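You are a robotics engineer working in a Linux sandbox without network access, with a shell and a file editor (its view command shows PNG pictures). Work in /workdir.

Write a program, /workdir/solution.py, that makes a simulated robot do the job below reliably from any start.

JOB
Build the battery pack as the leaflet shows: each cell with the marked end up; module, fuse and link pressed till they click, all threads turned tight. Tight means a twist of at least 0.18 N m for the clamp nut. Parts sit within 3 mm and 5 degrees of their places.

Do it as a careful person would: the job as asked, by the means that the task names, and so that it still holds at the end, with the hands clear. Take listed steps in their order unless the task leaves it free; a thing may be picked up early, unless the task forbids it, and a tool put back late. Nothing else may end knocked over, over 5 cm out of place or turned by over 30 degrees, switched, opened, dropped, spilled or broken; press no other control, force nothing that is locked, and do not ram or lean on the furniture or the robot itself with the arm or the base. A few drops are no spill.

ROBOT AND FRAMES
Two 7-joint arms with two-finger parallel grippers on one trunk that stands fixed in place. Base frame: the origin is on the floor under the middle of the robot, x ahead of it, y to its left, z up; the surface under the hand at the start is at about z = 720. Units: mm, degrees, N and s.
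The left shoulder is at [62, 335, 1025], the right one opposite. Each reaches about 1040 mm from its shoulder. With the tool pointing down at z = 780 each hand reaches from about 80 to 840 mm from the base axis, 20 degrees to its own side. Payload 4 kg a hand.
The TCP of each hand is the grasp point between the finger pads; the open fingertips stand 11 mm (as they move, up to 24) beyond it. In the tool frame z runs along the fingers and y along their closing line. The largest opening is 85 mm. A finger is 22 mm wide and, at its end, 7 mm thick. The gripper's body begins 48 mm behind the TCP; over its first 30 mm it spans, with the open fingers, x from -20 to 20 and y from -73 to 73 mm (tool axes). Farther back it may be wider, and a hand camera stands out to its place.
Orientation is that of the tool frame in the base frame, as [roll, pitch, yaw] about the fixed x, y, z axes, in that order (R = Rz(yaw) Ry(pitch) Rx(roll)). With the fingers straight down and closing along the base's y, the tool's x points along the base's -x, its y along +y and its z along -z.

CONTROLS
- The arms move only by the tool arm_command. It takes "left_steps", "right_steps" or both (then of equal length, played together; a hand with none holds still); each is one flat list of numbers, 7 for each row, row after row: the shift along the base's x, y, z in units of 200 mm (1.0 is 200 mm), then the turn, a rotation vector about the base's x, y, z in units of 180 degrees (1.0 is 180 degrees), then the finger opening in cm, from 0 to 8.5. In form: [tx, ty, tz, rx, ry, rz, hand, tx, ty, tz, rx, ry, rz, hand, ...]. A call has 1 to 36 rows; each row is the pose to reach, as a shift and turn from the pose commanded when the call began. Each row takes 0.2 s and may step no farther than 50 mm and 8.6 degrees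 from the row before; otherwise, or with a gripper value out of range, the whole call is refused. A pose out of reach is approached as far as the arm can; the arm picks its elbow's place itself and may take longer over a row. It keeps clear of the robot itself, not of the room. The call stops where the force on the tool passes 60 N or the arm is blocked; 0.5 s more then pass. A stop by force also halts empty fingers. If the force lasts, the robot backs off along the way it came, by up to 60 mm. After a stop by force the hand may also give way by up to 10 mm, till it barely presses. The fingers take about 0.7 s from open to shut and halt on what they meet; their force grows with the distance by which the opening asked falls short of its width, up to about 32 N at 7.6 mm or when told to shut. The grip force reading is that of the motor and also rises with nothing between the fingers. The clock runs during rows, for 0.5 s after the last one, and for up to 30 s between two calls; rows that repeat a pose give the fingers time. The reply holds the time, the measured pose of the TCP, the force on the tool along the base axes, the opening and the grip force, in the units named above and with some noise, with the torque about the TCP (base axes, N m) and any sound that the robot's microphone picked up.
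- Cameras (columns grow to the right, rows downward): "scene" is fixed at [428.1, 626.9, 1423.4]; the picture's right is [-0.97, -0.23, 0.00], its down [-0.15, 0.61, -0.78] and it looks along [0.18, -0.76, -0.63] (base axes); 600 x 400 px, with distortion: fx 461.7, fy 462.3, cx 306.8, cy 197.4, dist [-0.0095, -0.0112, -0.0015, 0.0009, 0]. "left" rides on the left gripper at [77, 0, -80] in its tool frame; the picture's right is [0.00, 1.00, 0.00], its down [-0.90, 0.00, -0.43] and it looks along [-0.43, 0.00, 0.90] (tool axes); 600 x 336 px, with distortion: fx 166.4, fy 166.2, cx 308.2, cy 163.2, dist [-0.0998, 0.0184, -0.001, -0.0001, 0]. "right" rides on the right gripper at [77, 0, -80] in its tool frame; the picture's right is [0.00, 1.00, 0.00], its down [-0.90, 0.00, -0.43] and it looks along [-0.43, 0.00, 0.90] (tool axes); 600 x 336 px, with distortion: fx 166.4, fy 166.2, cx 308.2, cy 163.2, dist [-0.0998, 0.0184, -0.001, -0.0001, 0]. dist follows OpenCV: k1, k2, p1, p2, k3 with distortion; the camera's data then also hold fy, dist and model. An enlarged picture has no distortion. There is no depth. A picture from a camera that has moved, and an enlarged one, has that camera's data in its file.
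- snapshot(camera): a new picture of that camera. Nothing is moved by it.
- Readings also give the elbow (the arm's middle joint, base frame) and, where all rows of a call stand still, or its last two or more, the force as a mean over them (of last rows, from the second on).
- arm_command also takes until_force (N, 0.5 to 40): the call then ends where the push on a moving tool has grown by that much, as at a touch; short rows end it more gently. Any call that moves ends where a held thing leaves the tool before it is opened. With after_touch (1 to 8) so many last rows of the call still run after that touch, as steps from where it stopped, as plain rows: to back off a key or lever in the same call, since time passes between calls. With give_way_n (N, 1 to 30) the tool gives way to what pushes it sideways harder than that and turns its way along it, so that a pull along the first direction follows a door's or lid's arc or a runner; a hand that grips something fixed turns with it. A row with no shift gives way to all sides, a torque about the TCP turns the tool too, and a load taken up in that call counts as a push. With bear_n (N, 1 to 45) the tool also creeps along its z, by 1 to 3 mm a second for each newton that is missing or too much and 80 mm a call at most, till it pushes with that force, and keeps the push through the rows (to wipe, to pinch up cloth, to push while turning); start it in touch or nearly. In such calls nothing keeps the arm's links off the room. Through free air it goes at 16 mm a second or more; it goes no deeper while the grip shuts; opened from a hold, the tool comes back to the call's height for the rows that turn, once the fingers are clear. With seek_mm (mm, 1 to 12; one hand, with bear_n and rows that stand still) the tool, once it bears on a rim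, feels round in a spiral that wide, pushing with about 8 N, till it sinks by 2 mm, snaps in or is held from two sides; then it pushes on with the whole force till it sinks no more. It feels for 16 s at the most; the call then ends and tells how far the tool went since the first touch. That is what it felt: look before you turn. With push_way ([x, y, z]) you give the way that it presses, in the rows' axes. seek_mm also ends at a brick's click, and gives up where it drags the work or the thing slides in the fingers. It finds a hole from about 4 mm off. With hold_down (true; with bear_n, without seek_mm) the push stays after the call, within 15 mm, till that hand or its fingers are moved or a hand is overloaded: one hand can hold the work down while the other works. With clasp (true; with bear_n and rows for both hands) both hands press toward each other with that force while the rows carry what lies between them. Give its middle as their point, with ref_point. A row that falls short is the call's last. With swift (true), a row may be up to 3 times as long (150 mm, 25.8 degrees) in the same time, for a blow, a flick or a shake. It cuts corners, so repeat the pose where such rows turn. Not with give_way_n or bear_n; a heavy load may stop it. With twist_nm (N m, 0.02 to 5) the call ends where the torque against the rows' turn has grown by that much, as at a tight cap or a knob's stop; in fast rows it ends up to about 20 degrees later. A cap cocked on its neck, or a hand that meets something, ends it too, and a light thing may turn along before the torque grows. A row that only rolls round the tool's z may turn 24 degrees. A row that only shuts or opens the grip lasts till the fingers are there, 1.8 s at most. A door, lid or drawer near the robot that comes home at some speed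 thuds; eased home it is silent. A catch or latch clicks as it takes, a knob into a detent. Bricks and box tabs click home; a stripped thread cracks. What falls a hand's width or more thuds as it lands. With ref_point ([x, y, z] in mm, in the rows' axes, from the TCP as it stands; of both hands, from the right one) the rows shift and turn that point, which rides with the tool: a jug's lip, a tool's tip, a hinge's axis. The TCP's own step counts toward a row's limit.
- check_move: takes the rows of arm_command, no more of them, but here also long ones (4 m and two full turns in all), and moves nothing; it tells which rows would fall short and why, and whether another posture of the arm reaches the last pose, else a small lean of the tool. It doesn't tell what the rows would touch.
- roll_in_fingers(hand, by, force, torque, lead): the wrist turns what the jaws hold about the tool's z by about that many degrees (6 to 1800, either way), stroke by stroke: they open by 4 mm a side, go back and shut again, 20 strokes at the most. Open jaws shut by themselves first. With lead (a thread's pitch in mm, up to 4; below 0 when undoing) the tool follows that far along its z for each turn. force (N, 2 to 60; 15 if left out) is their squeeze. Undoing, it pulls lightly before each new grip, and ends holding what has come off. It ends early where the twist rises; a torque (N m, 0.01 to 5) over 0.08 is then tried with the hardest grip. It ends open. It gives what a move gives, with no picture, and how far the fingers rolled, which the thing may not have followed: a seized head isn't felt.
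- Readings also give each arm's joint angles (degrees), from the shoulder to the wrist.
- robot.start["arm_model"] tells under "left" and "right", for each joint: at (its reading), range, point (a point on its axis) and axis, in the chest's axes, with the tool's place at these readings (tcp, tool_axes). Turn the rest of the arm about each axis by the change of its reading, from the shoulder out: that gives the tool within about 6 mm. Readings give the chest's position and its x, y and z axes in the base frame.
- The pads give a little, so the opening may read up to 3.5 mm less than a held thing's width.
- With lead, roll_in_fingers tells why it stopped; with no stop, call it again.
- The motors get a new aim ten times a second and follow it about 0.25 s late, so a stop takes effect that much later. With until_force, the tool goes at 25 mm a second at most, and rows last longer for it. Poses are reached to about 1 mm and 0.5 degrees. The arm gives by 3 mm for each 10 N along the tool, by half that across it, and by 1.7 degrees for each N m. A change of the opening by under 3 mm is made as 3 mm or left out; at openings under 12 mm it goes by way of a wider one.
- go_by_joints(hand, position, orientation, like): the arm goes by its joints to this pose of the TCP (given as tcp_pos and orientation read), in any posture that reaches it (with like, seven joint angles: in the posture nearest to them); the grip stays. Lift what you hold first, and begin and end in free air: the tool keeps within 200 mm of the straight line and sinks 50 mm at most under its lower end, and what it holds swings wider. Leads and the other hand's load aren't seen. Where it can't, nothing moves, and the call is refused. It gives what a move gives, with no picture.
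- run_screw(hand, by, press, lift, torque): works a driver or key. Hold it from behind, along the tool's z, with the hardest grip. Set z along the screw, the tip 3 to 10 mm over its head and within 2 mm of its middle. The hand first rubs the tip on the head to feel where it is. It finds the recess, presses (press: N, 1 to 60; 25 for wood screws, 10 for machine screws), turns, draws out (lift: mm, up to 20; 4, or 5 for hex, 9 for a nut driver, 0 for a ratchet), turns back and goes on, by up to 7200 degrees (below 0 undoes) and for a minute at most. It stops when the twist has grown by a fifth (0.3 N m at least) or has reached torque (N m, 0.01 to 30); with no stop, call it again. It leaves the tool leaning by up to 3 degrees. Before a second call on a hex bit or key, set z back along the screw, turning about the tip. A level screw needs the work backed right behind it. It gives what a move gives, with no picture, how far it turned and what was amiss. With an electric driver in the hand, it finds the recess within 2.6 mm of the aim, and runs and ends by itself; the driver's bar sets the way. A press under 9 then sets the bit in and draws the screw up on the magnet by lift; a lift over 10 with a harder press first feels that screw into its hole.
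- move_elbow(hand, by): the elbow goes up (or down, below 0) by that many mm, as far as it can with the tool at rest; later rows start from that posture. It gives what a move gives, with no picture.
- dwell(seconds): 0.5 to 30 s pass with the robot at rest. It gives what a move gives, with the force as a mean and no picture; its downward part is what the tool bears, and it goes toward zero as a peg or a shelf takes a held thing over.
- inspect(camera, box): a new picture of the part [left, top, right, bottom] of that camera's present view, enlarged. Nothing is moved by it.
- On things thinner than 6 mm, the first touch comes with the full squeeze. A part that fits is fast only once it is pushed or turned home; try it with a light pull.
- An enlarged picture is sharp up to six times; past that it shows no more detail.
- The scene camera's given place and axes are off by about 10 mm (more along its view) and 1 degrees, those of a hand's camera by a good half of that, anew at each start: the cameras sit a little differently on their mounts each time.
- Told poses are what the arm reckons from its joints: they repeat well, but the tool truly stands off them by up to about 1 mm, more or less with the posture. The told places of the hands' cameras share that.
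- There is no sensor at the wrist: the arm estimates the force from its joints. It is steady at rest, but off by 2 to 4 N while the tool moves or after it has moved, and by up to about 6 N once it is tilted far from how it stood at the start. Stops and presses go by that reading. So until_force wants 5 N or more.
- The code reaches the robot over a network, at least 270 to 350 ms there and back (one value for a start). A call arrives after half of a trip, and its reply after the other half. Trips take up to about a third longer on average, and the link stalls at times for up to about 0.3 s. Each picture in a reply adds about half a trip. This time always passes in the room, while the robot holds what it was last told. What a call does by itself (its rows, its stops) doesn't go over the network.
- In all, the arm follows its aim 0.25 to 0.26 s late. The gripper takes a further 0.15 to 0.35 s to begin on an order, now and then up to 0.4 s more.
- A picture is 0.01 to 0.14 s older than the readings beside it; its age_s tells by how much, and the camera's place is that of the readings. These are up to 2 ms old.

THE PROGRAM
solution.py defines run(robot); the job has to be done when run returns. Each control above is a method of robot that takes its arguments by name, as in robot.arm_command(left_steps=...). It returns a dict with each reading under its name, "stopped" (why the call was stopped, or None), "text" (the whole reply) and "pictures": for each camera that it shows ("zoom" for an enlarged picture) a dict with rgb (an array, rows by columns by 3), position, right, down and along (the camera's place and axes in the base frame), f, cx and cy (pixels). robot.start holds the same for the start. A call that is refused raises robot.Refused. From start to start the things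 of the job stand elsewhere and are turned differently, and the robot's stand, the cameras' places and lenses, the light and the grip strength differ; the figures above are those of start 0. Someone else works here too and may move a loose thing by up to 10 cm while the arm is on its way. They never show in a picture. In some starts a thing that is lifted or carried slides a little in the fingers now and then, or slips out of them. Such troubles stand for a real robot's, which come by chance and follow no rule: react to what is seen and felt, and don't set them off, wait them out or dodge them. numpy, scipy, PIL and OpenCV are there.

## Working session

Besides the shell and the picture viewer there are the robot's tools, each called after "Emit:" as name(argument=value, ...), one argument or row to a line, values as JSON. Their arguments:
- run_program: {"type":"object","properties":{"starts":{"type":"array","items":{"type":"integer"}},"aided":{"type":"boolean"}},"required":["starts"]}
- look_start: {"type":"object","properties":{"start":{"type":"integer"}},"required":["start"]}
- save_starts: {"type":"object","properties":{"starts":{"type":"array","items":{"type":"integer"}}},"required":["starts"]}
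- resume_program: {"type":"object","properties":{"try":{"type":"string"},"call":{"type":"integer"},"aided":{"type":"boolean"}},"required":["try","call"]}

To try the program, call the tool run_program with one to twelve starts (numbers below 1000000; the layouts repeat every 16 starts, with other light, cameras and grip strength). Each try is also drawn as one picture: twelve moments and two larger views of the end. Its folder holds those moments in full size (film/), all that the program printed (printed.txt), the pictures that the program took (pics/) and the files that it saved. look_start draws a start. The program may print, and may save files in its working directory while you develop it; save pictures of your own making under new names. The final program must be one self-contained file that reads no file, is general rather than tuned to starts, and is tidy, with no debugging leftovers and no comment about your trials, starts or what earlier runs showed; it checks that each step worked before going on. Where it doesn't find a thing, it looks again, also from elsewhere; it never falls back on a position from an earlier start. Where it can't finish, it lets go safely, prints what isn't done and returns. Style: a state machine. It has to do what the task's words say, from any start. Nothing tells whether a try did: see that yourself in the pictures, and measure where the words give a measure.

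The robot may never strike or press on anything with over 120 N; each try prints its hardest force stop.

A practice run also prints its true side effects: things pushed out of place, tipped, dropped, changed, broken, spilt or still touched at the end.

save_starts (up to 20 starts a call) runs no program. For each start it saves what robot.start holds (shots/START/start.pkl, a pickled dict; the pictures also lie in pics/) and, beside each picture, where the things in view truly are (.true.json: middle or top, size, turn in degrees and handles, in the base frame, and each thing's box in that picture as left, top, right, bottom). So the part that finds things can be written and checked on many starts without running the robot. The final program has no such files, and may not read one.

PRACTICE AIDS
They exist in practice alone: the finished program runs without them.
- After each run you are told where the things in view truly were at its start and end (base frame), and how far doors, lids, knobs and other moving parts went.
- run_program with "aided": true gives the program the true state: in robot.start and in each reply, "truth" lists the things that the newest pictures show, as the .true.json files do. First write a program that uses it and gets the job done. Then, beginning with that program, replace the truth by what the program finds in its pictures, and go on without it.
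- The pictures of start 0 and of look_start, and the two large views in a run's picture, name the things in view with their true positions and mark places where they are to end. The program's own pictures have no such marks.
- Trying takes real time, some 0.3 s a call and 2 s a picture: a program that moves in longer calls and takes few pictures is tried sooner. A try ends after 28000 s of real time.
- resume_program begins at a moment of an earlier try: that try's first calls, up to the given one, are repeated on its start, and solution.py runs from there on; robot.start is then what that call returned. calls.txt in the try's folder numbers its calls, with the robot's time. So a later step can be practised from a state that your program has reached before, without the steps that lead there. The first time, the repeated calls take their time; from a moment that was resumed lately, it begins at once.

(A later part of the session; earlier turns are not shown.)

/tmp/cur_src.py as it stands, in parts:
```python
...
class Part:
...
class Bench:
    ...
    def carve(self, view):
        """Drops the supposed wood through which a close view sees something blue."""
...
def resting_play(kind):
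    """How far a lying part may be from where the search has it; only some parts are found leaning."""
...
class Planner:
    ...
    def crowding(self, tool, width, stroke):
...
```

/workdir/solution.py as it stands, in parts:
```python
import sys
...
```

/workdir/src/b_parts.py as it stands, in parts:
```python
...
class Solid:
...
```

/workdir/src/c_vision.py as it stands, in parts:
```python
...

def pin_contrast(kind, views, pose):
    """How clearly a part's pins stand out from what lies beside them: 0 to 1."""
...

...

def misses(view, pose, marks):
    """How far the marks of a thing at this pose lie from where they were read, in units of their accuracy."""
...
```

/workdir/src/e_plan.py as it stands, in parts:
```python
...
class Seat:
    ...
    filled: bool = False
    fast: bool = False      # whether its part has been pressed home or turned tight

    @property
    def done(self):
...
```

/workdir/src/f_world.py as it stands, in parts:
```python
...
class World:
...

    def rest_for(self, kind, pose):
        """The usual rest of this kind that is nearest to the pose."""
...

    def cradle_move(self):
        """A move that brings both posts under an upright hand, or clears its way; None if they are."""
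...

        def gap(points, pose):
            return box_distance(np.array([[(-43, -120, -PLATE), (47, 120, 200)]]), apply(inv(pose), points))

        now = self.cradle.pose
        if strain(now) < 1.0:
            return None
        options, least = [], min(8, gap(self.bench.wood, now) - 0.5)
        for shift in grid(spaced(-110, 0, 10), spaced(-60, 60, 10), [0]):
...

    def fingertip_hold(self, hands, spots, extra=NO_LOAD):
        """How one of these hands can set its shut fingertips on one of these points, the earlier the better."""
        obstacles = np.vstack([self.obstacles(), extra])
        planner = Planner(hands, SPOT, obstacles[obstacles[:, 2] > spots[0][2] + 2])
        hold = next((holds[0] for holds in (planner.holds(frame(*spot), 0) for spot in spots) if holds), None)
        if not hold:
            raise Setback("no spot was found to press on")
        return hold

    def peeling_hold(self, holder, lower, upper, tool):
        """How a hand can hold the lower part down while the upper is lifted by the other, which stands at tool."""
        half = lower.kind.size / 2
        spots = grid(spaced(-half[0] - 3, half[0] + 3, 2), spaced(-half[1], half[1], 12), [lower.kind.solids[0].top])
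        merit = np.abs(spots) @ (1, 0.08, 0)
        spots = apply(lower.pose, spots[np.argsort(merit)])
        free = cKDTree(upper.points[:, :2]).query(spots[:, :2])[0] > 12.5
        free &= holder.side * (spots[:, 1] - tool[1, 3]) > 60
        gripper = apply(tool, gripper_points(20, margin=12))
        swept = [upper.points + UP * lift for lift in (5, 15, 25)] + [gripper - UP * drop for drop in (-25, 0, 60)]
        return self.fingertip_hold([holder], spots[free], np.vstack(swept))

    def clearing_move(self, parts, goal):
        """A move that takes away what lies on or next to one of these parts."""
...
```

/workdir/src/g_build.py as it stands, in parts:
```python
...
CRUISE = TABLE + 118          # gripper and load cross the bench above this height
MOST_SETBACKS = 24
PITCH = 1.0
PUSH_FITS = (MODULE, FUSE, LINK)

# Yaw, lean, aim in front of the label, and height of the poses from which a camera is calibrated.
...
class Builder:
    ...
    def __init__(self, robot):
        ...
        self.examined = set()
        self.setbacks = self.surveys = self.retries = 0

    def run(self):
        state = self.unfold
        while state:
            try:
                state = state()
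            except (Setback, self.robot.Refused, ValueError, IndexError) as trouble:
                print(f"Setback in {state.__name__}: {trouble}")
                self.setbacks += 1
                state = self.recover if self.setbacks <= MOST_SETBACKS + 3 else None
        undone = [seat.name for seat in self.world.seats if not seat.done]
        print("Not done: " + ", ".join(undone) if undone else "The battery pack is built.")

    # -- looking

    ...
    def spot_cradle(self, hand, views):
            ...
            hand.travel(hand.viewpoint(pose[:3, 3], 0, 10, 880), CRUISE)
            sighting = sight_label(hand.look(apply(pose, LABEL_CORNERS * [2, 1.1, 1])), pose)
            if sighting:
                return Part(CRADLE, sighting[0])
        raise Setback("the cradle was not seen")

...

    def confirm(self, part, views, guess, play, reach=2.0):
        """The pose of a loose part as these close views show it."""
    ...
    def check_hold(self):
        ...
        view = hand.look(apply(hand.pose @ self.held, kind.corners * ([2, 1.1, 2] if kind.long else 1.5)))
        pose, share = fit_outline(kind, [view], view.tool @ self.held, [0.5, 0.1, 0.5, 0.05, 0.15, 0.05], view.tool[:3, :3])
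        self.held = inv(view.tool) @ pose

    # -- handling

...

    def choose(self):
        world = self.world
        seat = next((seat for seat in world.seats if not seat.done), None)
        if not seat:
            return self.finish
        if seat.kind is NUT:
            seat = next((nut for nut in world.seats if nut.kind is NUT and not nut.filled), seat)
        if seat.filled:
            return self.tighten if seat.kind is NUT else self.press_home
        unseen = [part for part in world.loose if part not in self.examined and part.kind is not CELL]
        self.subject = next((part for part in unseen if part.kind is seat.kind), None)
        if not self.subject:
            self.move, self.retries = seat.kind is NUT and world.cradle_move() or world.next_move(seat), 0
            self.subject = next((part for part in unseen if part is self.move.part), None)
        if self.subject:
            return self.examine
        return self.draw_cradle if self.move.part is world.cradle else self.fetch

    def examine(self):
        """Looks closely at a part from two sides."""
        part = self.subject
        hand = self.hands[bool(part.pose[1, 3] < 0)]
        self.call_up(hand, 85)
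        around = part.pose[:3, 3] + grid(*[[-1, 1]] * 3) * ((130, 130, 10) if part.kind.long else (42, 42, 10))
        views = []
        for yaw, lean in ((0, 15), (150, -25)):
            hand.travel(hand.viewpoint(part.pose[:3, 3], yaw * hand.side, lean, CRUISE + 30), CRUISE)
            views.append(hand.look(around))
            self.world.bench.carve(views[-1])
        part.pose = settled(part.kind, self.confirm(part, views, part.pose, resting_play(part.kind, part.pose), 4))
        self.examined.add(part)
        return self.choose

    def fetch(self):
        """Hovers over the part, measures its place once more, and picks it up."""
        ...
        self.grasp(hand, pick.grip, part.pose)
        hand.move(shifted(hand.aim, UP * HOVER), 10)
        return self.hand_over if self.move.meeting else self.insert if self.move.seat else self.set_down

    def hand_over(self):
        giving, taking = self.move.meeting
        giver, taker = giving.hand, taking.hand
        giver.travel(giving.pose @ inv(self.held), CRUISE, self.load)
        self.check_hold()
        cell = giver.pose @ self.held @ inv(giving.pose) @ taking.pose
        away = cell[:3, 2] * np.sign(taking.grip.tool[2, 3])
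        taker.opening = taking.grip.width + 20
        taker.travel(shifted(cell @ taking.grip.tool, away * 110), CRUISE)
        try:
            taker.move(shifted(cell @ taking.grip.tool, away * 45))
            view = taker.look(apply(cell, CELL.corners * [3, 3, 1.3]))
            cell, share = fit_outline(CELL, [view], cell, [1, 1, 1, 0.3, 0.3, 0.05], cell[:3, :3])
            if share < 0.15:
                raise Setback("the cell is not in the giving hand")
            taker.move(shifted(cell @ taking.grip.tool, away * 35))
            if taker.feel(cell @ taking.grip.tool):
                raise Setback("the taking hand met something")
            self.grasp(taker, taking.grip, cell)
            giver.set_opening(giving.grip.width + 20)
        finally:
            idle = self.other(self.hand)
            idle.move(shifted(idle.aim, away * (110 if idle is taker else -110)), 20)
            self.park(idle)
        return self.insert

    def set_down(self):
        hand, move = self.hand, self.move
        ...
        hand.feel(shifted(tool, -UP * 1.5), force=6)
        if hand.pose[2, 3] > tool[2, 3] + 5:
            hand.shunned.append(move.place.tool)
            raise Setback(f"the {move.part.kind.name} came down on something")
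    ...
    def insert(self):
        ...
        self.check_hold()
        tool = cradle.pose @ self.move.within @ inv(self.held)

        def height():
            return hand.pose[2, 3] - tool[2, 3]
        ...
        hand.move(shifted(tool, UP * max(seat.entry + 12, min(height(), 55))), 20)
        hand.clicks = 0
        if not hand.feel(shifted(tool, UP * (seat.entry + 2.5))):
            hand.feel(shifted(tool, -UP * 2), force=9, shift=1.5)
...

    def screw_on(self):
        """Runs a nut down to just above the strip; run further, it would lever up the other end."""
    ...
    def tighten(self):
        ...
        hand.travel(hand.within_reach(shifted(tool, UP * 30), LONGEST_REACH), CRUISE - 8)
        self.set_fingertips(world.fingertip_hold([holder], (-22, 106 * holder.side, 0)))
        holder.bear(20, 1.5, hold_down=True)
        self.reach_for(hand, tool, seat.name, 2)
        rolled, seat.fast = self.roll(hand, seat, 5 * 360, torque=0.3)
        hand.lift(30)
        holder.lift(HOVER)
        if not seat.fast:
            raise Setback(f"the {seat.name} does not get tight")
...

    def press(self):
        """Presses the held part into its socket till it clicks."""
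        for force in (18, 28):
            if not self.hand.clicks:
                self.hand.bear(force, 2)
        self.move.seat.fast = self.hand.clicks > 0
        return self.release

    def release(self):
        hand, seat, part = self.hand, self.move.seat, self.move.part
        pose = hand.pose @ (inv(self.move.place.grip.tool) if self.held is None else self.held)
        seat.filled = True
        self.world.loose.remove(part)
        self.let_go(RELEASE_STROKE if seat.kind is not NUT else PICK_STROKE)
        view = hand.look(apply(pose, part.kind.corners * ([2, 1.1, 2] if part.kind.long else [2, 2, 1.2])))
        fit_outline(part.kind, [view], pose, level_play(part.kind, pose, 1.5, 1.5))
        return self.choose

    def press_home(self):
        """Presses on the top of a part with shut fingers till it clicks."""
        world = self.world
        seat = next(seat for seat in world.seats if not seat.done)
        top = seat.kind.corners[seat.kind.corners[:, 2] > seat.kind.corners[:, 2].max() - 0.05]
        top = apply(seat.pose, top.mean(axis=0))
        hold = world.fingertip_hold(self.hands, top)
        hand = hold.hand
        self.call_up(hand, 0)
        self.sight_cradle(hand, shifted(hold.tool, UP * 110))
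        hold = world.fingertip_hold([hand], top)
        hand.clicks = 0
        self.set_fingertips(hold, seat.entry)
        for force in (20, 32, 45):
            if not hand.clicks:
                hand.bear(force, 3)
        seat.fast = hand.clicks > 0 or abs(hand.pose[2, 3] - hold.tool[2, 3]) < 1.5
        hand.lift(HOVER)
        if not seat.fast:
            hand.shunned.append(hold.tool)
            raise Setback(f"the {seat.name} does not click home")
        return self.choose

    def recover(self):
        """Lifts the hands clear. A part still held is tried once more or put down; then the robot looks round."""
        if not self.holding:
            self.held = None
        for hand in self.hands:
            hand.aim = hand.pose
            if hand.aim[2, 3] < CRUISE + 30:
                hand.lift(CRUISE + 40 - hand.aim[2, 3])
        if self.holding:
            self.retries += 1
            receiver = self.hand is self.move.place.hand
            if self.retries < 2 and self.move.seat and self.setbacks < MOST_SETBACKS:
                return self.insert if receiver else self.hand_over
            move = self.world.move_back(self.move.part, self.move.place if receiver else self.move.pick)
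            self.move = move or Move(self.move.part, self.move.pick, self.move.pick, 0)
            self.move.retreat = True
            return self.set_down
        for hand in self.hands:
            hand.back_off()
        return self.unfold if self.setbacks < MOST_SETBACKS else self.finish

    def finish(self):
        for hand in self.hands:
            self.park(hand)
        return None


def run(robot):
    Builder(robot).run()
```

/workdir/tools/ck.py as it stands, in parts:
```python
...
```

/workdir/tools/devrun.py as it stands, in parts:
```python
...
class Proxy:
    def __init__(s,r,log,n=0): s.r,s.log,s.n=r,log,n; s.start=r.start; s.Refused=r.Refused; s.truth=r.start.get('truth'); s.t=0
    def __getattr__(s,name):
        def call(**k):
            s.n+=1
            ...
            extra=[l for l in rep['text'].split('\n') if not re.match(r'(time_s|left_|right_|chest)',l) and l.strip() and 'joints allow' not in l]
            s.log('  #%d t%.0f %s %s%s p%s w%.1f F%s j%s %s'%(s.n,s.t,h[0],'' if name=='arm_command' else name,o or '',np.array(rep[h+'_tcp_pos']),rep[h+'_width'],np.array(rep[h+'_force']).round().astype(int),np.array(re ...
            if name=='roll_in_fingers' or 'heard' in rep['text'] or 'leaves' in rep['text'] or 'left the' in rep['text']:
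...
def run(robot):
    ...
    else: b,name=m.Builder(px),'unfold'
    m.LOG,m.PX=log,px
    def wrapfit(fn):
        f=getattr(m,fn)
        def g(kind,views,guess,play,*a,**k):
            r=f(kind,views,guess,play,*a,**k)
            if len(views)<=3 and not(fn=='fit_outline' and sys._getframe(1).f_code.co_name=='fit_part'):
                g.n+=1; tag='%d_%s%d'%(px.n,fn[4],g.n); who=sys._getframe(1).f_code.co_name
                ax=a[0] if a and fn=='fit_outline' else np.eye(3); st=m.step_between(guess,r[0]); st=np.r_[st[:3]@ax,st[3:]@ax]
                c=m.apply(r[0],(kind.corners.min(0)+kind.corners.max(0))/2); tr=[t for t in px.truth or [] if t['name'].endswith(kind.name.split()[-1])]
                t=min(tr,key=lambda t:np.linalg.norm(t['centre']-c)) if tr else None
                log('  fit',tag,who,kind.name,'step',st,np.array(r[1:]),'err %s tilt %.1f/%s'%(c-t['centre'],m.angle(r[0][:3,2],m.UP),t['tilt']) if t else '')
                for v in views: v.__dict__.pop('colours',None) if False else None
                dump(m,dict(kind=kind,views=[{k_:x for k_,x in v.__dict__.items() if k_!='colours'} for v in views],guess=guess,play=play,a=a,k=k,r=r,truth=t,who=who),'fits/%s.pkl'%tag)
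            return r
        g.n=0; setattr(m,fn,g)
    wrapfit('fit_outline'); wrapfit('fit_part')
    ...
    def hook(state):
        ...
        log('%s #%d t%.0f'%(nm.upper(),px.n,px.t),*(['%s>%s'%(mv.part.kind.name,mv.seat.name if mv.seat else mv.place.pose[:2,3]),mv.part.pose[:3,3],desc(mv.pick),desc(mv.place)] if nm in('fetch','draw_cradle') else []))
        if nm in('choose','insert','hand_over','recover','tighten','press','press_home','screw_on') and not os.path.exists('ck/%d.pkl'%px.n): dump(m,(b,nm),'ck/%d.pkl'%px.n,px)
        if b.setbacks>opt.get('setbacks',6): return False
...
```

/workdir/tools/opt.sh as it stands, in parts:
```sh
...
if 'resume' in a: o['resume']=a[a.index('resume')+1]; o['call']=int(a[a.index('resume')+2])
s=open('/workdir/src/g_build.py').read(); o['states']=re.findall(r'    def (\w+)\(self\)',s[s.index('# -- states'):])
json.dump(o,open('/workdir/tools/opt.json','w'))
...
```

```bash
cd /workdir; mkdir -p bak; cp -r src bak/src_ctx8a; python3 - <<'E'
def sub(path,old,new):
    s=open(path).read(); assert s.count(old)==1,(path,old,s.count(old)); open(path,'w').write(s.replace(old,new))
def swap(path,start,end,new):
    s=open(path).read(); a=s.index(start); b=s.index(end,a+1); open(path,'w').write(s[:a]+new+s[b:])
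G='src/g_build.py'; V='src/c_vision.py'
sub(V,'''def misses(view, pose, marks):''','''def unmistakable(sighting):
    """Whether so much of the label was read that it cannot have been taken for itself two slots further on."""
    return bool(sighting) and np.ptp(sighting[1][:, 1]) > 130


def misses(view, pose, marks):''')
sub(V,'''def pin_contrast(''','''def stands_at(kind, views, pose):
    """Whether the views show the part at this pose, not leaning."""
    lean = 0.1 if kind.long else 2
    found, share = fit_outline(kind, views, pose, [1.5, 1.5, 1, lean, lean, 1.5])
    step = step_between(pose, found)
    return share > 0.5 and norm(step[:2]) < 4.5 and norm(step[3:5]) < 7


def pin_contrast(''')
sub(G,"MOST_SETBACKS = 24\n","MOST_SETBACKS, MOST_CHOICES = 9, 40     # without a seat being done\n")
sub(G,"self.setbacks = self.surveys = self.retries = 0\n","self.setbacks = self.choices = self.done = self.surveys = self.retries = 0\n")
swap(G,"    def run(self):","    # -- looking",'''    def run(self):
        state = self.unfold
        while state:
            try:
                state = state()
            except (Setback, self.robot.Refused, ValueError, IndexError) as trouble:
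                print(f"Setback in {state.__name__}: {trouble}")
                self.setbacks += 1
                state = self.recover if self.setbacks <= MOST_SETBACKS else None if state == self.finish else self.finish
        undone = [seat.name for seat in self.world.seats if not seat.done]
        print("Not done: " + ", ".join(undone) if undone else "The battery pack is built.")

''')
sub(G,'''            sighting = sight_label(hand.look(apply(pose, LABEL_CORNERS * [2, 1.1, 1])), pose)
            if sighting:
                return Part(CRADLE, sighting[0])
''','''            view = hand.look(apply(pose, LABEL_CORNERS * [2, 1.55, 1]))
            for sighting in (sight_label(view, pose @ frame(y=aside)) for aside in (0, -48, 48)):
                if unmistakable(sighting):
                    return Part(CRADLE, sighting[0])
''')
sub(G,'''            if sighting:
                self.world.cradle.pose = fit_label''','''            if unmistakable(sighting) or sighting and norm(step_between(near, sighting[0])[[0, 1, 5]]) < 8:
                self.world.cradle.pose = fit_label''')
sub(G,'''    def confirm(self, part''','''    def close_views(self, part):
        """Looks closely at a part from two sides."""
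        hand = self.hands[bool(part.pose[1, 3] < 0)]
        self.call_up(hand, 85)
        around = part.pose[:3, 3] + grid(*[[-1, 1]] * 3) * ((130, 130, 10) if part.kind.long else (42, 42, 10))
        height, views = max(CRUISE + 30, part.pose[2, 3] + 80), []
        for yaw, lean in ((0, 15), (150, -25)):
            hand.travel(hand.viewpoint(part.pose[:3, 3], yaw * hand.side, lean, height), CRUISE)
            views.append(hand.look(around))
        return views

    def confirm(self, part''')
swap(G,"        pose, share = fit_outline(kind, [view], view.tool @ self.held","    # -- handling",'''        guess, axes = view.tool @ self.held, view.tool[:3, :3]
        pose, share = fit_outline(kind, [view], guess, [0.5, 0.1, 0.5, 0.05, 0.15, 0.05], axes)
        if share < 0.6:
            slid, more = fit_outline(kind, [view], guess, [3, 0.1, 4, 0.05, 6, 0.05], axes, reach=4)
            pose = slid if more > share + 0.2 else pose
        self.held = inv(view.tool) @ pose

    def came_along(self, lower):
        """Whether the part that lay under the one just lifted hangs on it."""
        lifted = self.hand.pose @ self.held @ inv(self.move.part.pose) @ lower.pose
        view = self.hand.look(np.vstack([lower.points, apply(lifted, lower.kind.corners)]))
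        fits = [fit_part(lower.kind, [view], pose, level_play(lower.kind, pose, 2, 2)) for pose in (lower.pose, lifted)]
        return sum(fits[1][1:]) > sum(fits[0][1:])

''')
swap(G,"    def choose(self):","    def fetch(self):",'''    def choose(self):
        world = self.world
        done = sum(seat.filled + seat.done for seat in world.seats)
        if done > self.done:
            self.done, self.setbacks, self.choices = done, 0, 0
        self.choices += 1
        seat = next((seat for seat in world.seats if not seat.done), None)
        if not seat or self.choices > MOST_CHOICES:
            return self.finish
        if seat.kind is NUT:
            seat = next((nut for nut in world.seats if nut.kind is NUT and not nut.filled), seat)
        if seat.filled:
            return self.tighten if seat.kind is NUT else self.press_home
        unseen = [part for part in world.loose if part not in self.examined and part.kind is not CELL]
        self.subject = next((part for part in unseen if part.kind is seat.kind), None)
        if not self.subject and seat.kind is NUT and world.posts_too_far():
            self.subject = next(iter(unseen), None)
        if not self.subject:
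            self.move, self.retries = seat.kind is NUT and world.cradle_move() or world.next_move(seat), 0
            self.subject = next((part for part in unseen if part is self.move.part), None)
        if self.subject:
            return self.examine
        return self.draw_cradle if self.move.part is world.cradle else self.fetch

    def examine(self):
        part = self.subject
        views = self.close_views(part)
        for view in views:
            self.world.bench.carve(view)
        part.pose = settled(part.kind, self.confirm(part, views, part.pose, resting_play(part.kind, part.pose), 4))
        self.examined.add(part)
        return self.choose

''')
sub(G,'''        hand.move(shifted(hand.aim, UP * HOVER), 10)
        return self.hand_over if self.move.meeting else self.insert if self.move.seat else self.set_down
''','''        hand.move(shifted(hand.aim, UP * HOVER), 10)
        return self.carry

    def carry(self):
        lower = self.world.lying_under(self.move.part)
        if lower and self.came_along(lower):
            return self.peel
        return self.hand_over if self.move.meeting else self.insert if self.move.seat else self.set_down

    def peel(self):
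        """Sets two parts that cling together down again; the other hand holds the lower while this one lifts."""
        hand, holder, part = self.hand, self.other(self.hand), self.move.part
        lower, tool = self.world.lying_under(part), part.pose @ inv(self.held)
        hold = self.world.peeling_hold(holder, lower, part, tool)
        holder.shunned.append(hold.tool)
        self.examined.discard(lower)
        hand.feel(tool, force=6)
        self.set_fingertips(hold)
        holder.bear(25, 2, hold_down=True)
        stuck = hand.feel(shifted(hand.aim, UP * 25), force=30, shift=2.5)
        hand.ease()
        holder.ease()
        holder.lift(HOVER)
        self.park(holder)
        hand.move(shifted(tool, UP * HOVER), 10)
        self.retries += 1
        if stuck or self.retries > 3:
            raise Setback(f"the {part.kind.name} does not come off the {lower.kind.name}")
        return self.carry
''')
sub(G,"        if hand.pose[2, 3] > tool[2, 3] + 5:\n","        if hand.pose[2, 3] > tool[2, 3] + 5 and self.retries < 3:\n")
swap(G,"        hand.clicks = 0\n        if not hand.feel","    def screw_on",'''        hand.clicked = False
        if not hand.feel(shifted(tool, UP * (seat.entry + 2.5))):
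            hand.feel(shifted(tool, -UP * 2), force=8, shift=1.5)
        if height() > seat.entry + 4 or not self.holding:
            raise Setback(f"the {seat.name} met something over its seat")
        hand.bear(9, 2 if height() > 2 else 0.6, slant=0)
        if height() > max(seat.entry - 3, (seat.entry + seat.catch) / 2):
            found = hand.bear(9, 0.4, slant=0, seek_mm=2.5 if seat.catch else 4)
            if not found and not hand.clicked:
                raise Setback(f"the {seat.name} does not find its way in")
            cradle.pose = shifted(cradle.pose, 0.8 * (hand.pose - tool)[:3, 3] * [1, 1, 0])
        hand.ease()
        if seat.catch + 2.5 < height() < seat.entry - 3:
            hand.feel(shifted(hand.aim, -UP * (height() + 1)), force=9, shift=1.5)
        if not hand.clicked and not -3.5 < height() < seat.catch + min(2.5, seat.entry - seat.catch - 1.2):
            hand.shunned.append(tool)
            raise Setback(f"the {seat.name} stopped {height():.1f} mm over its seat")
        return self.screw_on if seat.kind is NUT else self.press if seat.catch else self.release

''')
sub(G,"PUSH_FITS = (MODULE, FUSE, LINK)\n","")
sub(G,'''        self.set_fingertips(world.fingertip_hold([holder], (-22, 106 * holder.side, 0)))
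        holder.bear(20, 1.5, hold_down=True)''','''        self.set_fingertips(world.fingertip_hold([holder], apply(world.cradle.pose, [(-22, 106 * holder.side, 0)])))
        holder.bear(20, 1.5, hold_down=True)''')
sub(G,'''        hand.lift(30)
        holder.lift(HOVER)''','''        hand.lift(30)
        holder.ease()
        holder.lift(HOVER)''')
swap(G,"    def press(self):","    def recover(self):",'''    def press(self):
        """Presses the held part into its socket; a leaning hand, which turns under load, only sets it firmly."""
        hand, seat = self.hand, self.move.seat
        hand.press((18,) if abs(self.move.place.grip.lean) > 30 else (18, 28))
        if not hand.clicked:
            self.check_hold()
            if angle((hand.pose @ self.held)[:3, 2], UP) > 7:
                raise Setback(f"the {seat.name} has turned in the fingers")
        return self.release

    def release(self):
        hand, seat, part = self.hand, self.move.seat, self.move.part
        part.pose = hand.pose @ (inv(self.move.place.grip.tool) if self.held is None else self.held)
        self.let_go(RELEASE_STROKE if seat.kind is not NUT else PICK_STROKE)
        seat.filled, seat.fast = True, seat.catch > 0 and hand.clicked
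        self.world.loose.remove(part)
        if seat.kind is not CELL and not seat.fast:
            view = hand.look(apply(part.pose, part.kind.corners * ([2, 1.1, 2] if part.kind.long else [2, 2, 1.2])))
            seat.filled = stands_at(part.kind, [view], part.pose) or stands_at(part.kind, self.close_views(part), part.pose)
        if not seat.filled:
            raise Setback(f"the {seat.name} is not in its seat")
        return self.choose

    def press_home(self):
        """Presses on the top of a part with shut fingers till it clicks, or has twice been felt to be home."""
        world = self.world
        seat = next(seat for seat in world.seats if not seat.done)
        top = seat.kind.corners[seat.kind.corners[:, 2] > seat.kind.corners[:, 2].max() - 0.05].mean(axis=0)
        hold = world.fingertip_hold(self.hands, apply(world.pose_of(seat), [top]))
        hand = hold.hand
        self.call_up(hand, 0)
        self.sight_cradle(hand, shifted(hold.tool, UP * 110))
        hold = world.fingertip_hold([hand], apply(world.pose_of(seat), [top]))
        hand.clicked = False
        self.set_fingertips(hold, seat.entry)
        hand.press((20, 32, 45))
        seat.felt_home += hand.pose[2, 3] < hold.tool[2, 3] + 1.5
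        hand.lift(HOVER)
        seat.fast = hand.clicked or seat.felt_home > 1
        if not seat.fast:
            hand.shunned.append(hold.tool)
            raise Setback(f"the {seat.name} does not click home")
        return self.choose

''')
swap(G,"    def recover(self):","def run(robot)",'''    def recover(self):
        """Lifts the hands clear. A part still held is tried once more or put down; then the robot looks round."""
        if not self.holding:
            self.held = None
        for hand in self.hands:
            hand.ease()
            if hand.aim[2, 3] < CRUISE + 30:
                hand.lift(CRUISE + 40 - hand.aim[2, 3])
        if self.holding:
            self.retries += 1
            receiver = self.hand is self.move.place.hand
            if self.retries < 3 and self.move.seat:
                return self.insert if receiver else self.hand_over
            move = self.world.move_back(self.move.part, self.move.place if receiver else self.move.pick)
            self.move = move or Move(self.move.part, self.move.pick, self.move.pick, 0)
            self.move.retreat = True
            return self.set_down
        for hand in self.hands:
            hand.back_off()
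        return self.unfold

    def finish(self):
        """Clears the hands; a part still held is first lowered till it stands on something."""
        if self.holding:
            self.hand.feel(shifted(self.hand.aim, UP * (TABLE - self.hand.aim[2, 3])), force=6)
            self.let_go(PICK_STROKE)
        for hand in self.hands:
            self.park(hand)
        return None


''')
sub('src/e_plan.py',"    fast: bool = False      # whether its part has been pressed home or turned tight\n","    fast: bool = False      # whether its part has been pressed home or turned tight\n    felt_home: int = 0      # how often a press found it at its depth but brought no click\n")
W='src/f_world.py'
swap(W,"    def cradle_move(self):","        def gap(points",'''    def post_strain(self, cradle):
        """How hard it is for upright hands to reach both posts of a cradle at this pose."""
        return max(hand.strain(cradle @ shifted(self.nut_of(hand).pose, UP * 14) @ NUT.spins @ GRIPS[NUT][0].tool).min()
                   for hand in self.hands)

    def posts_too_far(self):
        return self.post_strain(self.cradle.pose) > 1

    def cradle_move(self):
        """A move that brings both posts under an upright hand, or clears its way; None if they are."""
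''')
sub(W,'''        now = self.cradle.pose
        if strain(now) < 1.0:
            return None
''','''        if not self.posts_too_far():
            return None
        now, strain = self.cradle.pose, self.post_strain
''')
E
grep -n "options" src/f_world.py
```

```text
111:        options, least = [], min(8, gap(self.bench.wood, now) - 0.5)
117:                options.append((2 * strain(way[-1]) + norm(shift) / 50 + 0.7 * len(blockers), way, blockers))
118:        options.sort(key=lambda option: option[0])
119:        for _, way, blockers in (options.pop(0) for _ in range(8) if options):
122:                options = [option for option in options if blockers[0] not in option[2]]
```

```bash
cd /workdir; python3 - <<'E'
def sub(path,old,new):
    s=open(path).read(); assert s.count(old)==1,(path,old,s.count(old)); open(path,'w').write(s.replace(old,new))
G='src/g_build.py'; W='src/f_world.py'
sub(W,'''        options.sort(key=lambda option: option[0])
        for _, way, blockers in (options.pop(0) for _ in range(8) if options):
            if blockers:
                move = self.move_aside(blockers[0], np.vstack([apply(pose, CRADLE.points) for pose in way]))
                options = [option for option in options if blockers[0] not in option[2]]
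''','''        fixed = set()
        for _, way, blockers in sorted(options, key=lambda option: option[0]):
            if fixed.intersection(blockers):
                continue
            if blockers:
                move = self.move_aside(blockers[0], np.vstack([apply(pose, CRADLE.points) for pose in way]))
                fixed.add(blockers[0])
''')
sub(W,'''    def rest_for(self''','''    def has_room(self, part, tool, width):
        return Planner(self.hands, part.kind, self.obstacles(part)).crowding(tool, width, RELEASE_STROKE) < np.inf

    def rest_for(self''')
sub(G,"MOST_SETBACKS, MOST_CHOICES = 9, 40 ","MOST_SETBACKS, MOST_CHOICES = 14, 60")
sub(G,"and self.retries < 3:\n            hand.shunned","and self.retries < 5:\n            hand.shunned")
sub(G,'''        tool = cradle.pose @ self.move.within @ inv(self.held)

''','''        tool, grip = cradle.pose @ self.move.within @ inv(self.held), self.move.place.grip
        if norm(step_between(self.held, inv(grip.tool))) > 4 and not self.world.has_room(self.move.part, tool, grip.width):
            self.retries += 2
            raise Setback(f"the {seat.name} has slid too far in the fingers")

''')
D='tools/devrun.py'
sub(D,'''np.array(rep[h+'_joint angles'])[[2,4,5,6]].round().astype(int),' | '.join(extra)[:400]))''','''s.note(h,rep),' | '.join(extra)[:400]))''')
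sub(D,"F%s j%s %s'%","F%s %s %s'%")
sub(D,"    def __getattr__(s,name):\n","    def note(s,h,rep): return ''\n    def __getattr__(s,name):\n")
sub(D,"    m.LOG,m.PX=log,px\n","""    m.LOG,m.PX=log,px
    def note(h,rep):
        hand=b.hands[h=='right']; pose=m.shifted(m.frame(*rep[h+'_tcp_pos'],*rep[h+'_orientation']),m.UP*hand.camera.rise); mv=b.move
        f=sys._getframe(); out=''; st=None
        while f:
            if f.f_code.co_name=='follow' and 'part' in f.f_locals: out+='e%s'%np.array2string(m.step_between(f.f_locals['part'][-1],pose)[:3],precision=1)
            if f.f_code.co_name in('insert','press','press_home','release') and 'hand' in f.f_locals: st=f
            f=f.f_back
        if st and st.f_code.co_name=='press_home' and 'hold' in st.f_locals: out+=' over %.1f'%(pose[2,3]-st.f_locals['hold'].tool[2,3])
        elif st and mv.seat and hand is b.hand and b.held is not None:
            d=m.step_between(mv.within,m.inv(b.world.cradle.pose)@pose@b.held)
            if d[2]<40: out+=' S%s%.1fdeg'%(np.array2string(d[:3],precision=1),np.linalg.norm(d[3:5]))
        return out
    px.note=note
""")
sub(D,"'hand_over','recover'","'hand_over','carry','peel','recover'")
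E
cat > /tmp/rel.py <<'E'
from ck import *
import glob,collections
R=collections.defaultdict(list)
for f in sorted(glob.glob('/workdir/runs/027_*/fits/*_o*.pkl')):
    d=devrun.load(m,f)
    if d['who']!='release' or d['kind'] is m.CELL: continue
    views=[]
    for v in d['views']:
        w=m.View.__new__(m.View); w.__dict__.update(v); views.append(w)
    k=d['kind']; R[k.name,bool(m.stands_at(k,views,d['guess']))].append(f.split('start')[1][:3]+':'+f.split('/')[-1].split('_')[0]+'/%s'%d['truth']['tilt'])
for k,v in sorted(R.items()): print(k,len(v),v if not k[1] or len(v)<9 else '')
b=ck('027_start333',351); t=time.time(); mv=b.world.cradle_move(); print(time.time()-t, mv and (mv.part.kind.name,mv.pick.grip.width,mv.pick.grip.lean,mv.cost,mv.place.pose[:3,3]))
b=ck('027_start330',285); w=b.world; mv=w.next_move(w.seats[8]); low=w.lying_under(mv.part); print(low.kind.name)
t=time.time(); h=w.peeling_hold(b.other(mv.pick.hand),low,mv.part,mv.pick.tool); print(time.time()-t,h.cost,h.grip.lean,m.swing_and_twist(h.tool),m.apply(m.inv(low.pose),h.pose[:3,3]),h.tool[:3,3],mv.pick.tool[:3,3])
E
tools/py /tmp/rel.py
```

```text
('clamp', True) 9 
('contact strip', True) 9 
('fuse', True) 8 ['320:672/1', '321:554/0', '322:549/0', '324:585/0', '325:734/50', '327:655/0', '328:676/0', '331:566/0']
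('guard module', True) 8 ['320:629/1', '321:524/1', '322:506/1', '324:527/1', '325:689/1', '327:624/2', '328:646/2', '331:522/0']
('link', False) 2 ['324:629/107', '327:700/28']
('link', True) 5 ['320:804/0', '321:583/0', '322:948/0', '328:708/0', '331:613/0']
('nut', True) 16 
2.373720169067383 ('guard module', 24, 0, np.float64(6.150064548932273), array([ 547. , -103. ,  728.3]))
clamp
21.28946089744568 2.0178365499507795 15 (array([12.99, -7.5 ,  0.  ]), np.float64(59.999999999999986)) [-12.54 115.8   -0.  ] [ 627.88 -114.28  759.23] [617.05  -6.9  762.75]
```

```bash
cd /workdir; cat > /tmp/pe.py <<'E'
from ck import *
b=ck('027_start330',285); w=b.world; mv=w.next_move(w.seats[8]); low=w.lying_under(mv.part); up=mv.part; tool=mv.pick.tool; holder=b.other(mv.pick.hand)
print(m.inv(low.pose)@up.pose, m.step_between(low.pose,up.pose))
tree=m.cKDTree(up.points[:,:2])
for mg,drops in((12,(-25,0,60)),(6,(-15,0,40))):
  gripper=m.apply(tool,m.gripper_points(20,margin=mg))
  for name,extra in (('strip',np.vstack([up.points+m.UP*l for l in(5,15,25)])),('grip',np.vstack([gripper-m.UP*d for d in drops]))):
    ob=np.vstack([w.obstacles(),extra]); P=m.Planner([holder],m.SPOT,ob[ob[:,2]>734.7])
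    for y in (60,76,92):
      row=[]
      for x in(-10,-12,-14,-16):
        s=m.apply(low.pose,(x,y,0)); h=P.holds(m.frame(*s),0)
        row.append('%.0f:'%tree.query(s[:2])[0]+','.join('%d/%d(%.1f)'%(k.grip.lean,m.swing_and_twist(k.tool)[1],k.cost) for k in h[:3]))
      print(mg,name,y,' | '.join(row))
E
tools/py /tmp/pe.py; tools/py tools/showfit.py 027_start325 734_o 2>&1 | tail -2; ls runs/027_start325/fits | grep 73
```

```text
[[ 1.    0.03 -0.07 11.31]
 [-0.03  1.    0.    8.3 ]
 [ 0.07 -0.    1.    1.37]
 [ 0.    0.    0.    1.  ]] [-12.42  -6.52   1.38   0.71   4.23  -1.7 ]
12 strip 60 10:-15/165(2.0),15/345(2.0) | 12:-15/165(0.7),15/345(0.7) | 14:-15/165(0.1),15/345(0.1),0/165(1.4) | 16:15/345(0.0),-15/165(0.0),0/345(0.4)
12 strip 76 10:-15/165(1.6),15/345(1.6) | 12:-15/165(0.5),15/345(0.5) | 14:15/345(0.0),-15/165(0.0),0/165(1.0) | 16:15/345(0.0),-15/165(0.0),0/165(0.2)
12 strip 92 11:-15/165(1.3),15/345(1.3) | 13:15/345(0.3),-15/165(0.3),0/165(2.1) | 15:-15/165(0.0),15/345(0.0),0/165(0.8) | 17:-15/150(0.0),15/330(0.0),0/165(0.1)
12 grip 60 10: | 12: | 14: | 16:
12 grip 76 10: | 12: | 14: | 16:
12 grip 92 11: | 13: | 15: | 17:30/74(1.4)
6 strip 60 10:-15/165(2.0),15/345(2.0) | 12:-15/165(0.7),15/345(0.7) | 14:-15/165(0.1),15/345(0.1),0/165(1.4) | 16:15/345(0.0),-15/165(0.0),0/345(0.4)
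6 strip 76 10:-15/165(1.6),15/345(1.6) | 12:-15/165(0.5),15/345(0.5) | 14:15/345(0.0),-15/165(0.0),0/165(1.0) | 16:15/345(0.0),-15/165(0.0),0/165(0.2)
6 strip 92 11:-15/165(1.3),15/345(1.3) | 13:15/345(0.3),-15/165(0.3),0/165(2.1) | 15:-15/165(0.0),15/345(0.0),0/165(0.8) | 17:-15/150(0.0),15/330(0.0),0/165(0.1)
6 grip 60 10: | 12: | 14: | 16:
6 grip 76 10: | 12:30/119(1.9) | 14:30/119(1.1) | 16:30/119(0.5)
6 grip 92 11:30/89(0.1) | 13:30/89(0.0) | 15:30/89(0.0) | 17:30/89(0.0)
573_o28.pkl
734_o35.pkl
```

```bash
cd /workdir; python3 - <<'E'
def swap(path,start,end,new):
    s=open(path).read(); a=s.index(start); b=s.index(end,a+1); open(path,'w').write(s[:a]+new+s[b:])
swap('src/f_world.py',"    def fingertip_hold(self","    def clearing_move",'''    def fingertip_hold(self, hands, spots, extra=NO_LOAD):
        """How one of these hands can set its shut fingertips on one of these points, the earlier the better."""
        obstacles = np.vstack([self.obstacles(), extra])
        planner = Planner(hands, SPOT, obstacles[obstacles[:, 2] > spots[0][2] + 2])
        found = [(hold.cost + 0.15 * rank, hold)
                 for rank, spot in enumerate(spots) for hold in planner.holds(frame(*spot), 0)[:1]]
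        if not found:
            raise Setback("no spot was found to press on")
        return min(found, key=lambda entry: entry[0])[1]

    def peeling_hold(self, holder, lower, upper, tool):
        """How a hand can hold the lower part down while the other hand, at the pose tool, lifts the upper."""
        across, along, _ = lower.kind.size / 2
        spots = grid(spaced(-across - 2, across + 2, 1.6), along * np.array([-0.79, -0.66, 0.66, 0.79]), [0])
        spots = apply(lower.pose, spots[np.argsort(np.abs(spots) @ (1, 0.05, 0))])
        free = cKDTree(upper.points[:, :2]).query(spots[:, :2])[0] > 12
        free &= holder.side * (spots[:, 1] - tool[1, 3]) > 40
        gripper = apply(tool, gripper_points(20, margin=6))
        swept = [upper.points + UP * lift for lift in (5, 15, 25)] + [gripper + UP * lift for lift in (15, -40)]
        return self.fingertip_hold([holder], spots[free][:10], np.vstack(swept))

''')
E
cat > /tmp/pe.py <<'E'
from ck import *
b=ck('027_start330',285); w=b.world; mv=w.next_move(w.seats[8]); low=w.lying_under(mv.part)
t=time.time(); h=w.peeling_hold(b.other(mv.pick.hand),low,mv.part,mv.pick.tool); print(time.time()-t,h.cost,h.grip.lean,m.swing_and_twist(h.tool),m.apply(m.inv(low.pose),h.pose[:3,3]),h.tool[:3,3],mv.pick.tool[:3,3])
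E
tools/py /tmp/pe.py; tools/py tools/showfit.py 027_start325 734_o35 2>&1 | tail -2; tools/opt.sh stop 9 resume 027_start330 285
```

```text
10.890942096710205 1.0185941439171544 30 (array([28.98, -7.76,  0.  ]), np.float64(74.99999999999999)) [-15.4   91.48   0.  ] [632.   -96.11 759.43] [617.05  -6.9  762.75]
```

View /tmp/fit.png

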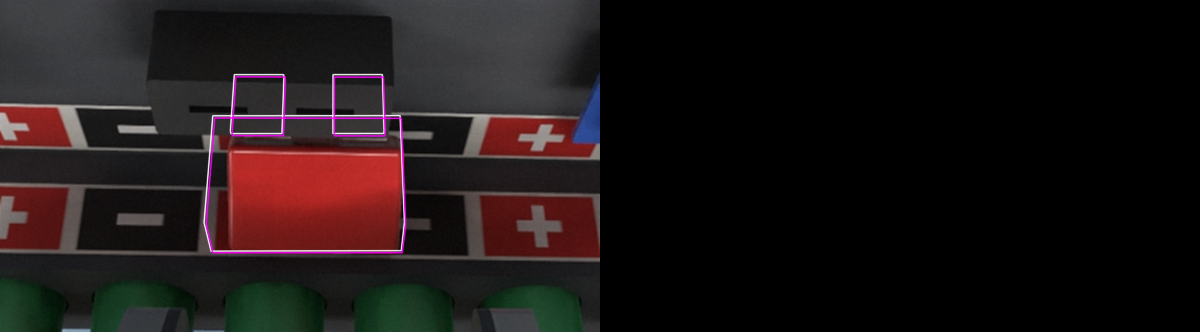

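```bash
cd /workdir; python3 - <<'E'
def sub(path,old,new):
    s=open(path).read(); assert s.count(old)==1,(path,old,s.count(old)); open(path,'w').write(s.replace(old,new))
sub('src/c_vision.py',"return share > 0.5 and norm(step[:2])","return share > (0.62 if len(views) == 1 else 0.45) and norm(step[:2])")
E
tools/py /tmp/rel.py 2>&1 | grep False; grep -n "^ *28[3-7]\b" runs/027_start330/calls.txt | cut -c1-120
```

```text
('fuse', False) 1 ['325:734/50']
('guard module', False) 1 ['331:522/0']
('link', False) 2 ['324:629/107', '327:700/28']
283:283 532.2 s check_move
284:284 538.0 s arm_command
285:285 538.3 s inspect
286:286 539.5 s check_move
287:287 544.9 s arm_command
```

Emit:
resume_program(
  try="027_start330",
  call=285,
  aided=true,
)

```text
start 330: the program ran to its end; ended at 1490 s after 455 calls; force stops 0; side effects: bp clamp is still touched; picture: runs/031_start330/film.png
truly, at the start (base frame, mm): pack cradle middle [733.0, 40.0, 765.0], turned -94.0 degrees; pack cell middle [575.0, 354.0, 752.0], turned 25.0 degrees; pack cell middle [743.0, 394.0, 752.0], turned 56.0 degrees; pack cell middle [618.0, 324.0, 752.0], turned 49.0 degrees; pack cell middle [715.0, 323.0, 758.0], turned -90.0 degrees; pack cell middle [588.0, 224.0, 752.0], turned 161.0 degrees; pack cell middle [715.0, 277.0, 758.0], turned -90.0 degrees; pack cell middle [633.0, 171.0, 752.0], turned -65.0 degrees; pack cell middle [772.0, 256.0, 752.0], turned -163.0 degrees; cell clamp middle [631.0, -1.0, 726.0], turned 82.0 degrees; contact strip middle [619.0, -7.0, 738.0], turned -100.0 degrees; clamp nut middle [671.0, -200.0, 727.0], turned 85.0 degrees; clamp nut middle [776.0, -230.0, 727.0], turned -102.0 degrees; guard module middle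 [527.0, -162.0, 729.0], turned 60.0 degrees; pack fuse middle [620.0, -161.0, 724.0], turned -129.0 degrees; arming link middle [631.0, -304.0, 726.0], turned 171.0 degrees
truly, at the end (base frame, mm): pack cradle middle [730.0, 42.0, 765.0], turned -93.0 degrees; pack cell middle [753.0, 77.0, 764.0], turned 81.0 degrees; pack cell middle [748.0, 5.0, 764.0], turned 75.0 degrees; pack cell middle [747.0, -19.0, 764.0], turned -14.0 degrees; pack cell middle [751.0, 53.0, 764.0], turned 132.0 degrees; pack cell middle [750.0, 29.0, 764.0], turned -127.0 degrees; pack cell middle [754.0, 101.0, 764.0], turned 142.0 degrees; pack cell middle [755.0, 125.0, 765.0], turned -83.0 degrees; pack cell middle [745.0, -43.0, 764.0], turned -63.0 degrees; cell clamp middle [750.0, 40.0, 794.0], turned -93.0 degrees; contact strip middle [633.0, 13.0, 728.0], turned 90.0 degrees; clamp nut middle [671.0, -200.0, 727.0], turned 85.0 degrees; clamp nut middle [776.0, -230.0, 727.0], turned -102.0 degrees; guard module middle [527.0, -162.0, 729.0], turned 60.0 degrees; pack fuse middle [620.0, -161.0, 724.0], turned -129.0 degrees; arming link middle [631.0, -304.0, 726.0], turned 171.0 degrees
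Setback in peel: the contact strip does not come off the clamp
Setback in fetch: the left arm was held up: stopped in row 5 (left hand): the held thing left the tool; the commanded pose is now the measured one
Setback in peel: the fingertips did not come down where they should
Setback in recover: the left arm was held up: stopped in row 14 (left hand): the held thing left the tool; the commanded pose is now the measured one
Setback in insert: the clamp stopped -3.6 mm over its seat
Setback in insert: the clamp stopped -4.3 mm over its seat
Setback in insert: the clamp stopped -4.6 mm over its seat
Not done: clamp, contact strip, right nut, left nut, guard module, fuse, link
```

```bash
cd /workdir; tools/lg.sh 031_start330 | grep -v "w85.\|w84.\|^CHOOSE\|label\| truth" | cut -c1-250 | head -75
```

```text
FETCH #285 t0 contact strip>[543. 280.78] [618.71 -7.22 734.22] l+15/-10:0.2 l+15/-180:0.0
 #289 t551 l p[617.2 -7. 823.6] w23.8 F[1 0 0] e[0.2 -0.1 -0.2]
 fit 290_p1 confirm contact strip step [-0.97 0.8 0.01 -0. -0. 0.7] [0.86 0.66] err [-0.98 0.54 -0.04] tilt 4.3/2
 #291 t552 l p[616.4 -6.1 809.] w23.8 F[1 0 0] e[0.3 0. 0.2]
 #292 t556 l {uf8} p[615.5 -6.3 762.4] w23.8 F[0 1 2] e[-0.6 -0.2 -1.4]
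 #293 t557 l p[615.5 -6.1 764.7] w16.0 F[0 1 4] e[-0.6 0. 0.9]
 #294 t559 l p[616.3 -5.8 823.5] w16.0 F[0 0 -1] e[0.2 0.3 -0.3]
CARRY #294 t559
 fit 295_p2 came_along clamp step [0. 0. 0. 0. 0. 0.] [-0.49 0.] err [-0.87 -0.7 -58.51] tilt 0.1/2
 fit 295_p3 came_along clamp step [-4.28 -1.56 -0.01 -0. -0. 1.23] [0.27 0.5] err [-4.4 -1.9 2.6] tilt 0.1/2
PEEL #295 t559
 #296 t574 l {uf6} p[616.1 -5.8 764.7] w16.0 F[0 1 3] e[0.6 0.2 2.3]
 #298 t584 r p[632.2 -95.7 852.] w0.0 F[-1 -2 -1] e[0.2 0.4 -0.3]
 #299 t585 r p[631.8 -95.1 817.9] w0.0 F[-1 -1 -1] e[-0.2 1. -0.7]
 #300 t587 r p[632. -96.1 772.8] w0.0 F[-1 -1 0] e[-0. 0. -0.8]
 #301 t589 r {uf8} p[632.1 -95.8 758.5] w0.0 F[-3 -2 6] e[0.1 0.3 3.9]
 #302 t592 r {bear_n: 25, hold_down: True} p[631.6 -96. 758.] w0.0 F[-1 -1 28] e[-0.4 0.1 3.4]
 #303 t595 l {uf30} p[613.4 -7.8 779.8] w16.8 F[4 -7 -9] e[-2.1 -1.8 -7.6]
 #304 t596 l p[613. -7.3 778.8] w16.8 F[2 -1 0] e[-0.4 0.5 -1.]
 #305 t598 r p[631.9 -96. 757.9] w0.0 F[-1 -2 0] e[0.3 0. -0.1]
 #306 t600 r p[631.6 -95.9 818.4] w0.0 F[0 -1 -2] e[0. 0.1 0.4]
 #308 t609 r p[406.8 -508.2 1013.8] w0.0 F[0 -1 0] e[0.2 -0.3 0.4]
 #309 t610 r p[400. -519.7 1019.2] w0.0 F[1 0 -1] e[0. 0.3 0.]
 #310 t612 l p[615.2 -5.9 822.4] w16.8 F[0 0 -1] e[-0.3 0.1 0.]
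CARRY #310 t612
 fit 311_p4 came_along clamp step [0. 0. 0. 0. 0. 0.] [-0.49 0.] err [2.13 -4.7 -57.51] tilt 0.1/9
 fit 311_p5 came_along clamp step [-4.98 1.94 0. 0.01 -0. -4.78] [-0.12 0.34] err [-3.24 -2.66 2.46] tilt 0.2/9
PEEL #311 t612
 #312 t627 l {uf6} p[616.2 -6. 766.1] w16.0 F[1 0 2] e[0.7 0. 3.7] STOP14: TOUCH
 #314 t635 r p[632.1 -95.4 863.2] w0.0 F[-2 -2 -1] e[0.1 0.7 -0.5]
 #315 t637 r p[632.2 -95.9 818.6] w0.0 F[-1 -2 -1] e[0.2 0.2 -0.]
 #316 t638 r p[631.4 -96.1 773.3] w0.0 F[-1 0 0] e[-0.6 0. -0.3]
 #317 t641 r {uf8} p[632.4 -95.5 758.6] w0.0 F[-2 -1 6] e[0.4 0.6 4.]
 #318 t644 r {bear_n: 25, hold_down: True} p[631.6 -95.9 758.2] w0.0 F[0 0 27] e[-0.4 0.2 3.6]
 #319 t646 l {uf30} p[613.9 -9.7 786.7] w16.8 F[3 -5 -8] e[-1.6 -3.7 -4.4]
 #320 t648 l p[613.5 -9.6 787.2] w16.8 F[0 2 0] e[-0.4 0.1 0.5]
 #321 t649 r p[631.7 -95.8 758.4] w0.0 F[0 -1 0] e[0.1 0.1 0.2]
 #322 t652 r p[631.4 -95.4 818.4] w0.0 F[0 -1 -2] e[-0.2 0.5 0.2]
 #324 t660 r p[407. -508.3 1013.5] w0.0 F[1 0 -1] e[0.4 -0.4 0.1]
 #325 t662 r p[400. -520.1 1019.5] w0.0 F[0 0 -1] e[0. -0.1 0.3]
 #326 t663 l p[615.8 -5.9 823.1] w16.8 F[0 0 -1] e[0.3 0.1 0.7]
CARRY #326 t663
 fit 327_p6 came_along clamp step [0. 0. 0. 0. 0. 0.] [-0.47 0.] err [-0.87 -5.7 -55.51] tilt 0.1/14
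 fit 327_p7 came_along clamp step [-4.96 2.36 -0. 0.01 -0. -4.89] [0.01 0.3] err [-5.64 -3.16 5.16] tilt 0.3/14
PEEL #327 t663
 #328 t678 l {uf6} p[615.5 -6.6 768.9] w16.0 F[1 0 2] e[-0. -0.6 6.5] STOP14: TOUCH
 #330 t687 r p[635.3 -81.4 833.6] w0.0 F[0 -1 0] e[0.3 -0.1 -0.]
 #331 t688 r p[634.9 -81.7 818.7] w0.0 F[0 -1 0] e[-0.1 -0.4 0.1]
 #332 t690 r p[634.7 -82. 773.3] w0.0 F[0 -1 0] e[-0.3 -0.7 -0.3]
 #333 t692 r {uf8} p[635.7 -81.1 759.1] w0.0 F[-2 -1 6] e[0.7 0.2 4.5]
 #334 t695 r {bear_n: 25, hold_down: True} p[635.3 -81.5 758.4] w0.0 F[-1 -1 28] e[0.3 -0.2 3.8]
 #335 t698 l {uf30} p[614.9 -8.5 787.2] w16.4 F[5 -5 -12] e[-0.7 -2.5 -6.7]
 #336 t699 l p[614.9 -7.8 787.4] w16.4 F[2 0 -3] e[0. 0.7 0.2]
 #337 t701 r p[635.1 -80.5 761.1] w0.0 F[-2 0 2] e[-0.2 1. 2.7]
 #338 t703 r p[636.1 -80.9 819.9] w0.0 F[0 0 -1] e[0.8 0.6 1.5]
 #340 t712 r p[400.1 -520. 1019.8] w0.0 F[1 0 -1] e[0.1 0. 0.6]
 #341 t713 r p[400.2 -519.9 1019.6] w0.0 F[1 0 -1] e[0.2 0.1 0.4]
 #342 t714 l p[615.4 -5.9 822.4] w16.4 F[1 0 0] e[-0.1 0.1 0.]
CARRY #342 t714
 fit 343_p8 came_along clamp step [0. 0. 0. 0. 0. 0.] [-0.49 0.] err [-0.87 -5.7 -51.51] tilt 0.1/16
 fit 343_p9 came_along clamp step [-6.84 1.12 -0.02 -0. 0. -2.2] [-0.01 0.23] err [-7.72 -4.42 8.53] tilt 0.3/16
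PEEL #343 t714
 #344 t729 l {uf6} p[615.7 -5.3 771.] w16.0 F[2 0 -1] e[0.2 0.7 8.6] STOP14: TOUCH
 #346 t738 r p[632.3 -96. 864.1] w0.0 F[0 -1 -1] e[0.3 0.1 0.4]
 #347 t740 r p[631.9 -96.6 818.9] w0.0 F[-1 -1 -1] e[-0.1 -0.5 0.3]
 #348 t741 r p[631.4 -95.9 773.5] w0.0 F[-1 -1 0] e[-0.6 0.2 -0.1]
 #349 t744 r {uf8} p[632.6 -95.2 759.7] w0.0 F[-1 -1 7] e[0.6 0.9 5.1]
 #350 t747 r {bear_n: 25, hold_down: True} p[631.8 -96. 758.6] w0.0 F[0 0 27] e[-0.2 0.1 4.]
 #351 t749 l {uf30} p[614.2 -9.8 792.3] w16.4 F[4 -7 -9] e[-1.3 -3.8 -3.7]
 #352 t751 l p[613.8 -9.8 792.9] w16.4 F[1 -2 -3] e[-0.4 0. 0.6]
 #353 t753 r p[632.3 -96.3 758.6] w0.0 F[-1 -1 2] e[0.5 -0.3 0.]
 #354 t755 r p[632.3 -96.3 818.8] w0.0 F[-1 -1 -2] e[0.5 -0.3 0.2]
 #356 t763 r p[406.4 -507.6 1013.1] w0.0 F[0 1 0] e[-0.2 0.3 -0.3]
 #357 t765 r p[400.1 -519.8 1018.5] w0.0 F[0 1 -2] e[0.1 0.2 -0.7]
 #358 t767 l p[615.1 -5.5 822.5] w16.4 F[-1 0 -1] e[-0.4 0.5 0.1]
```

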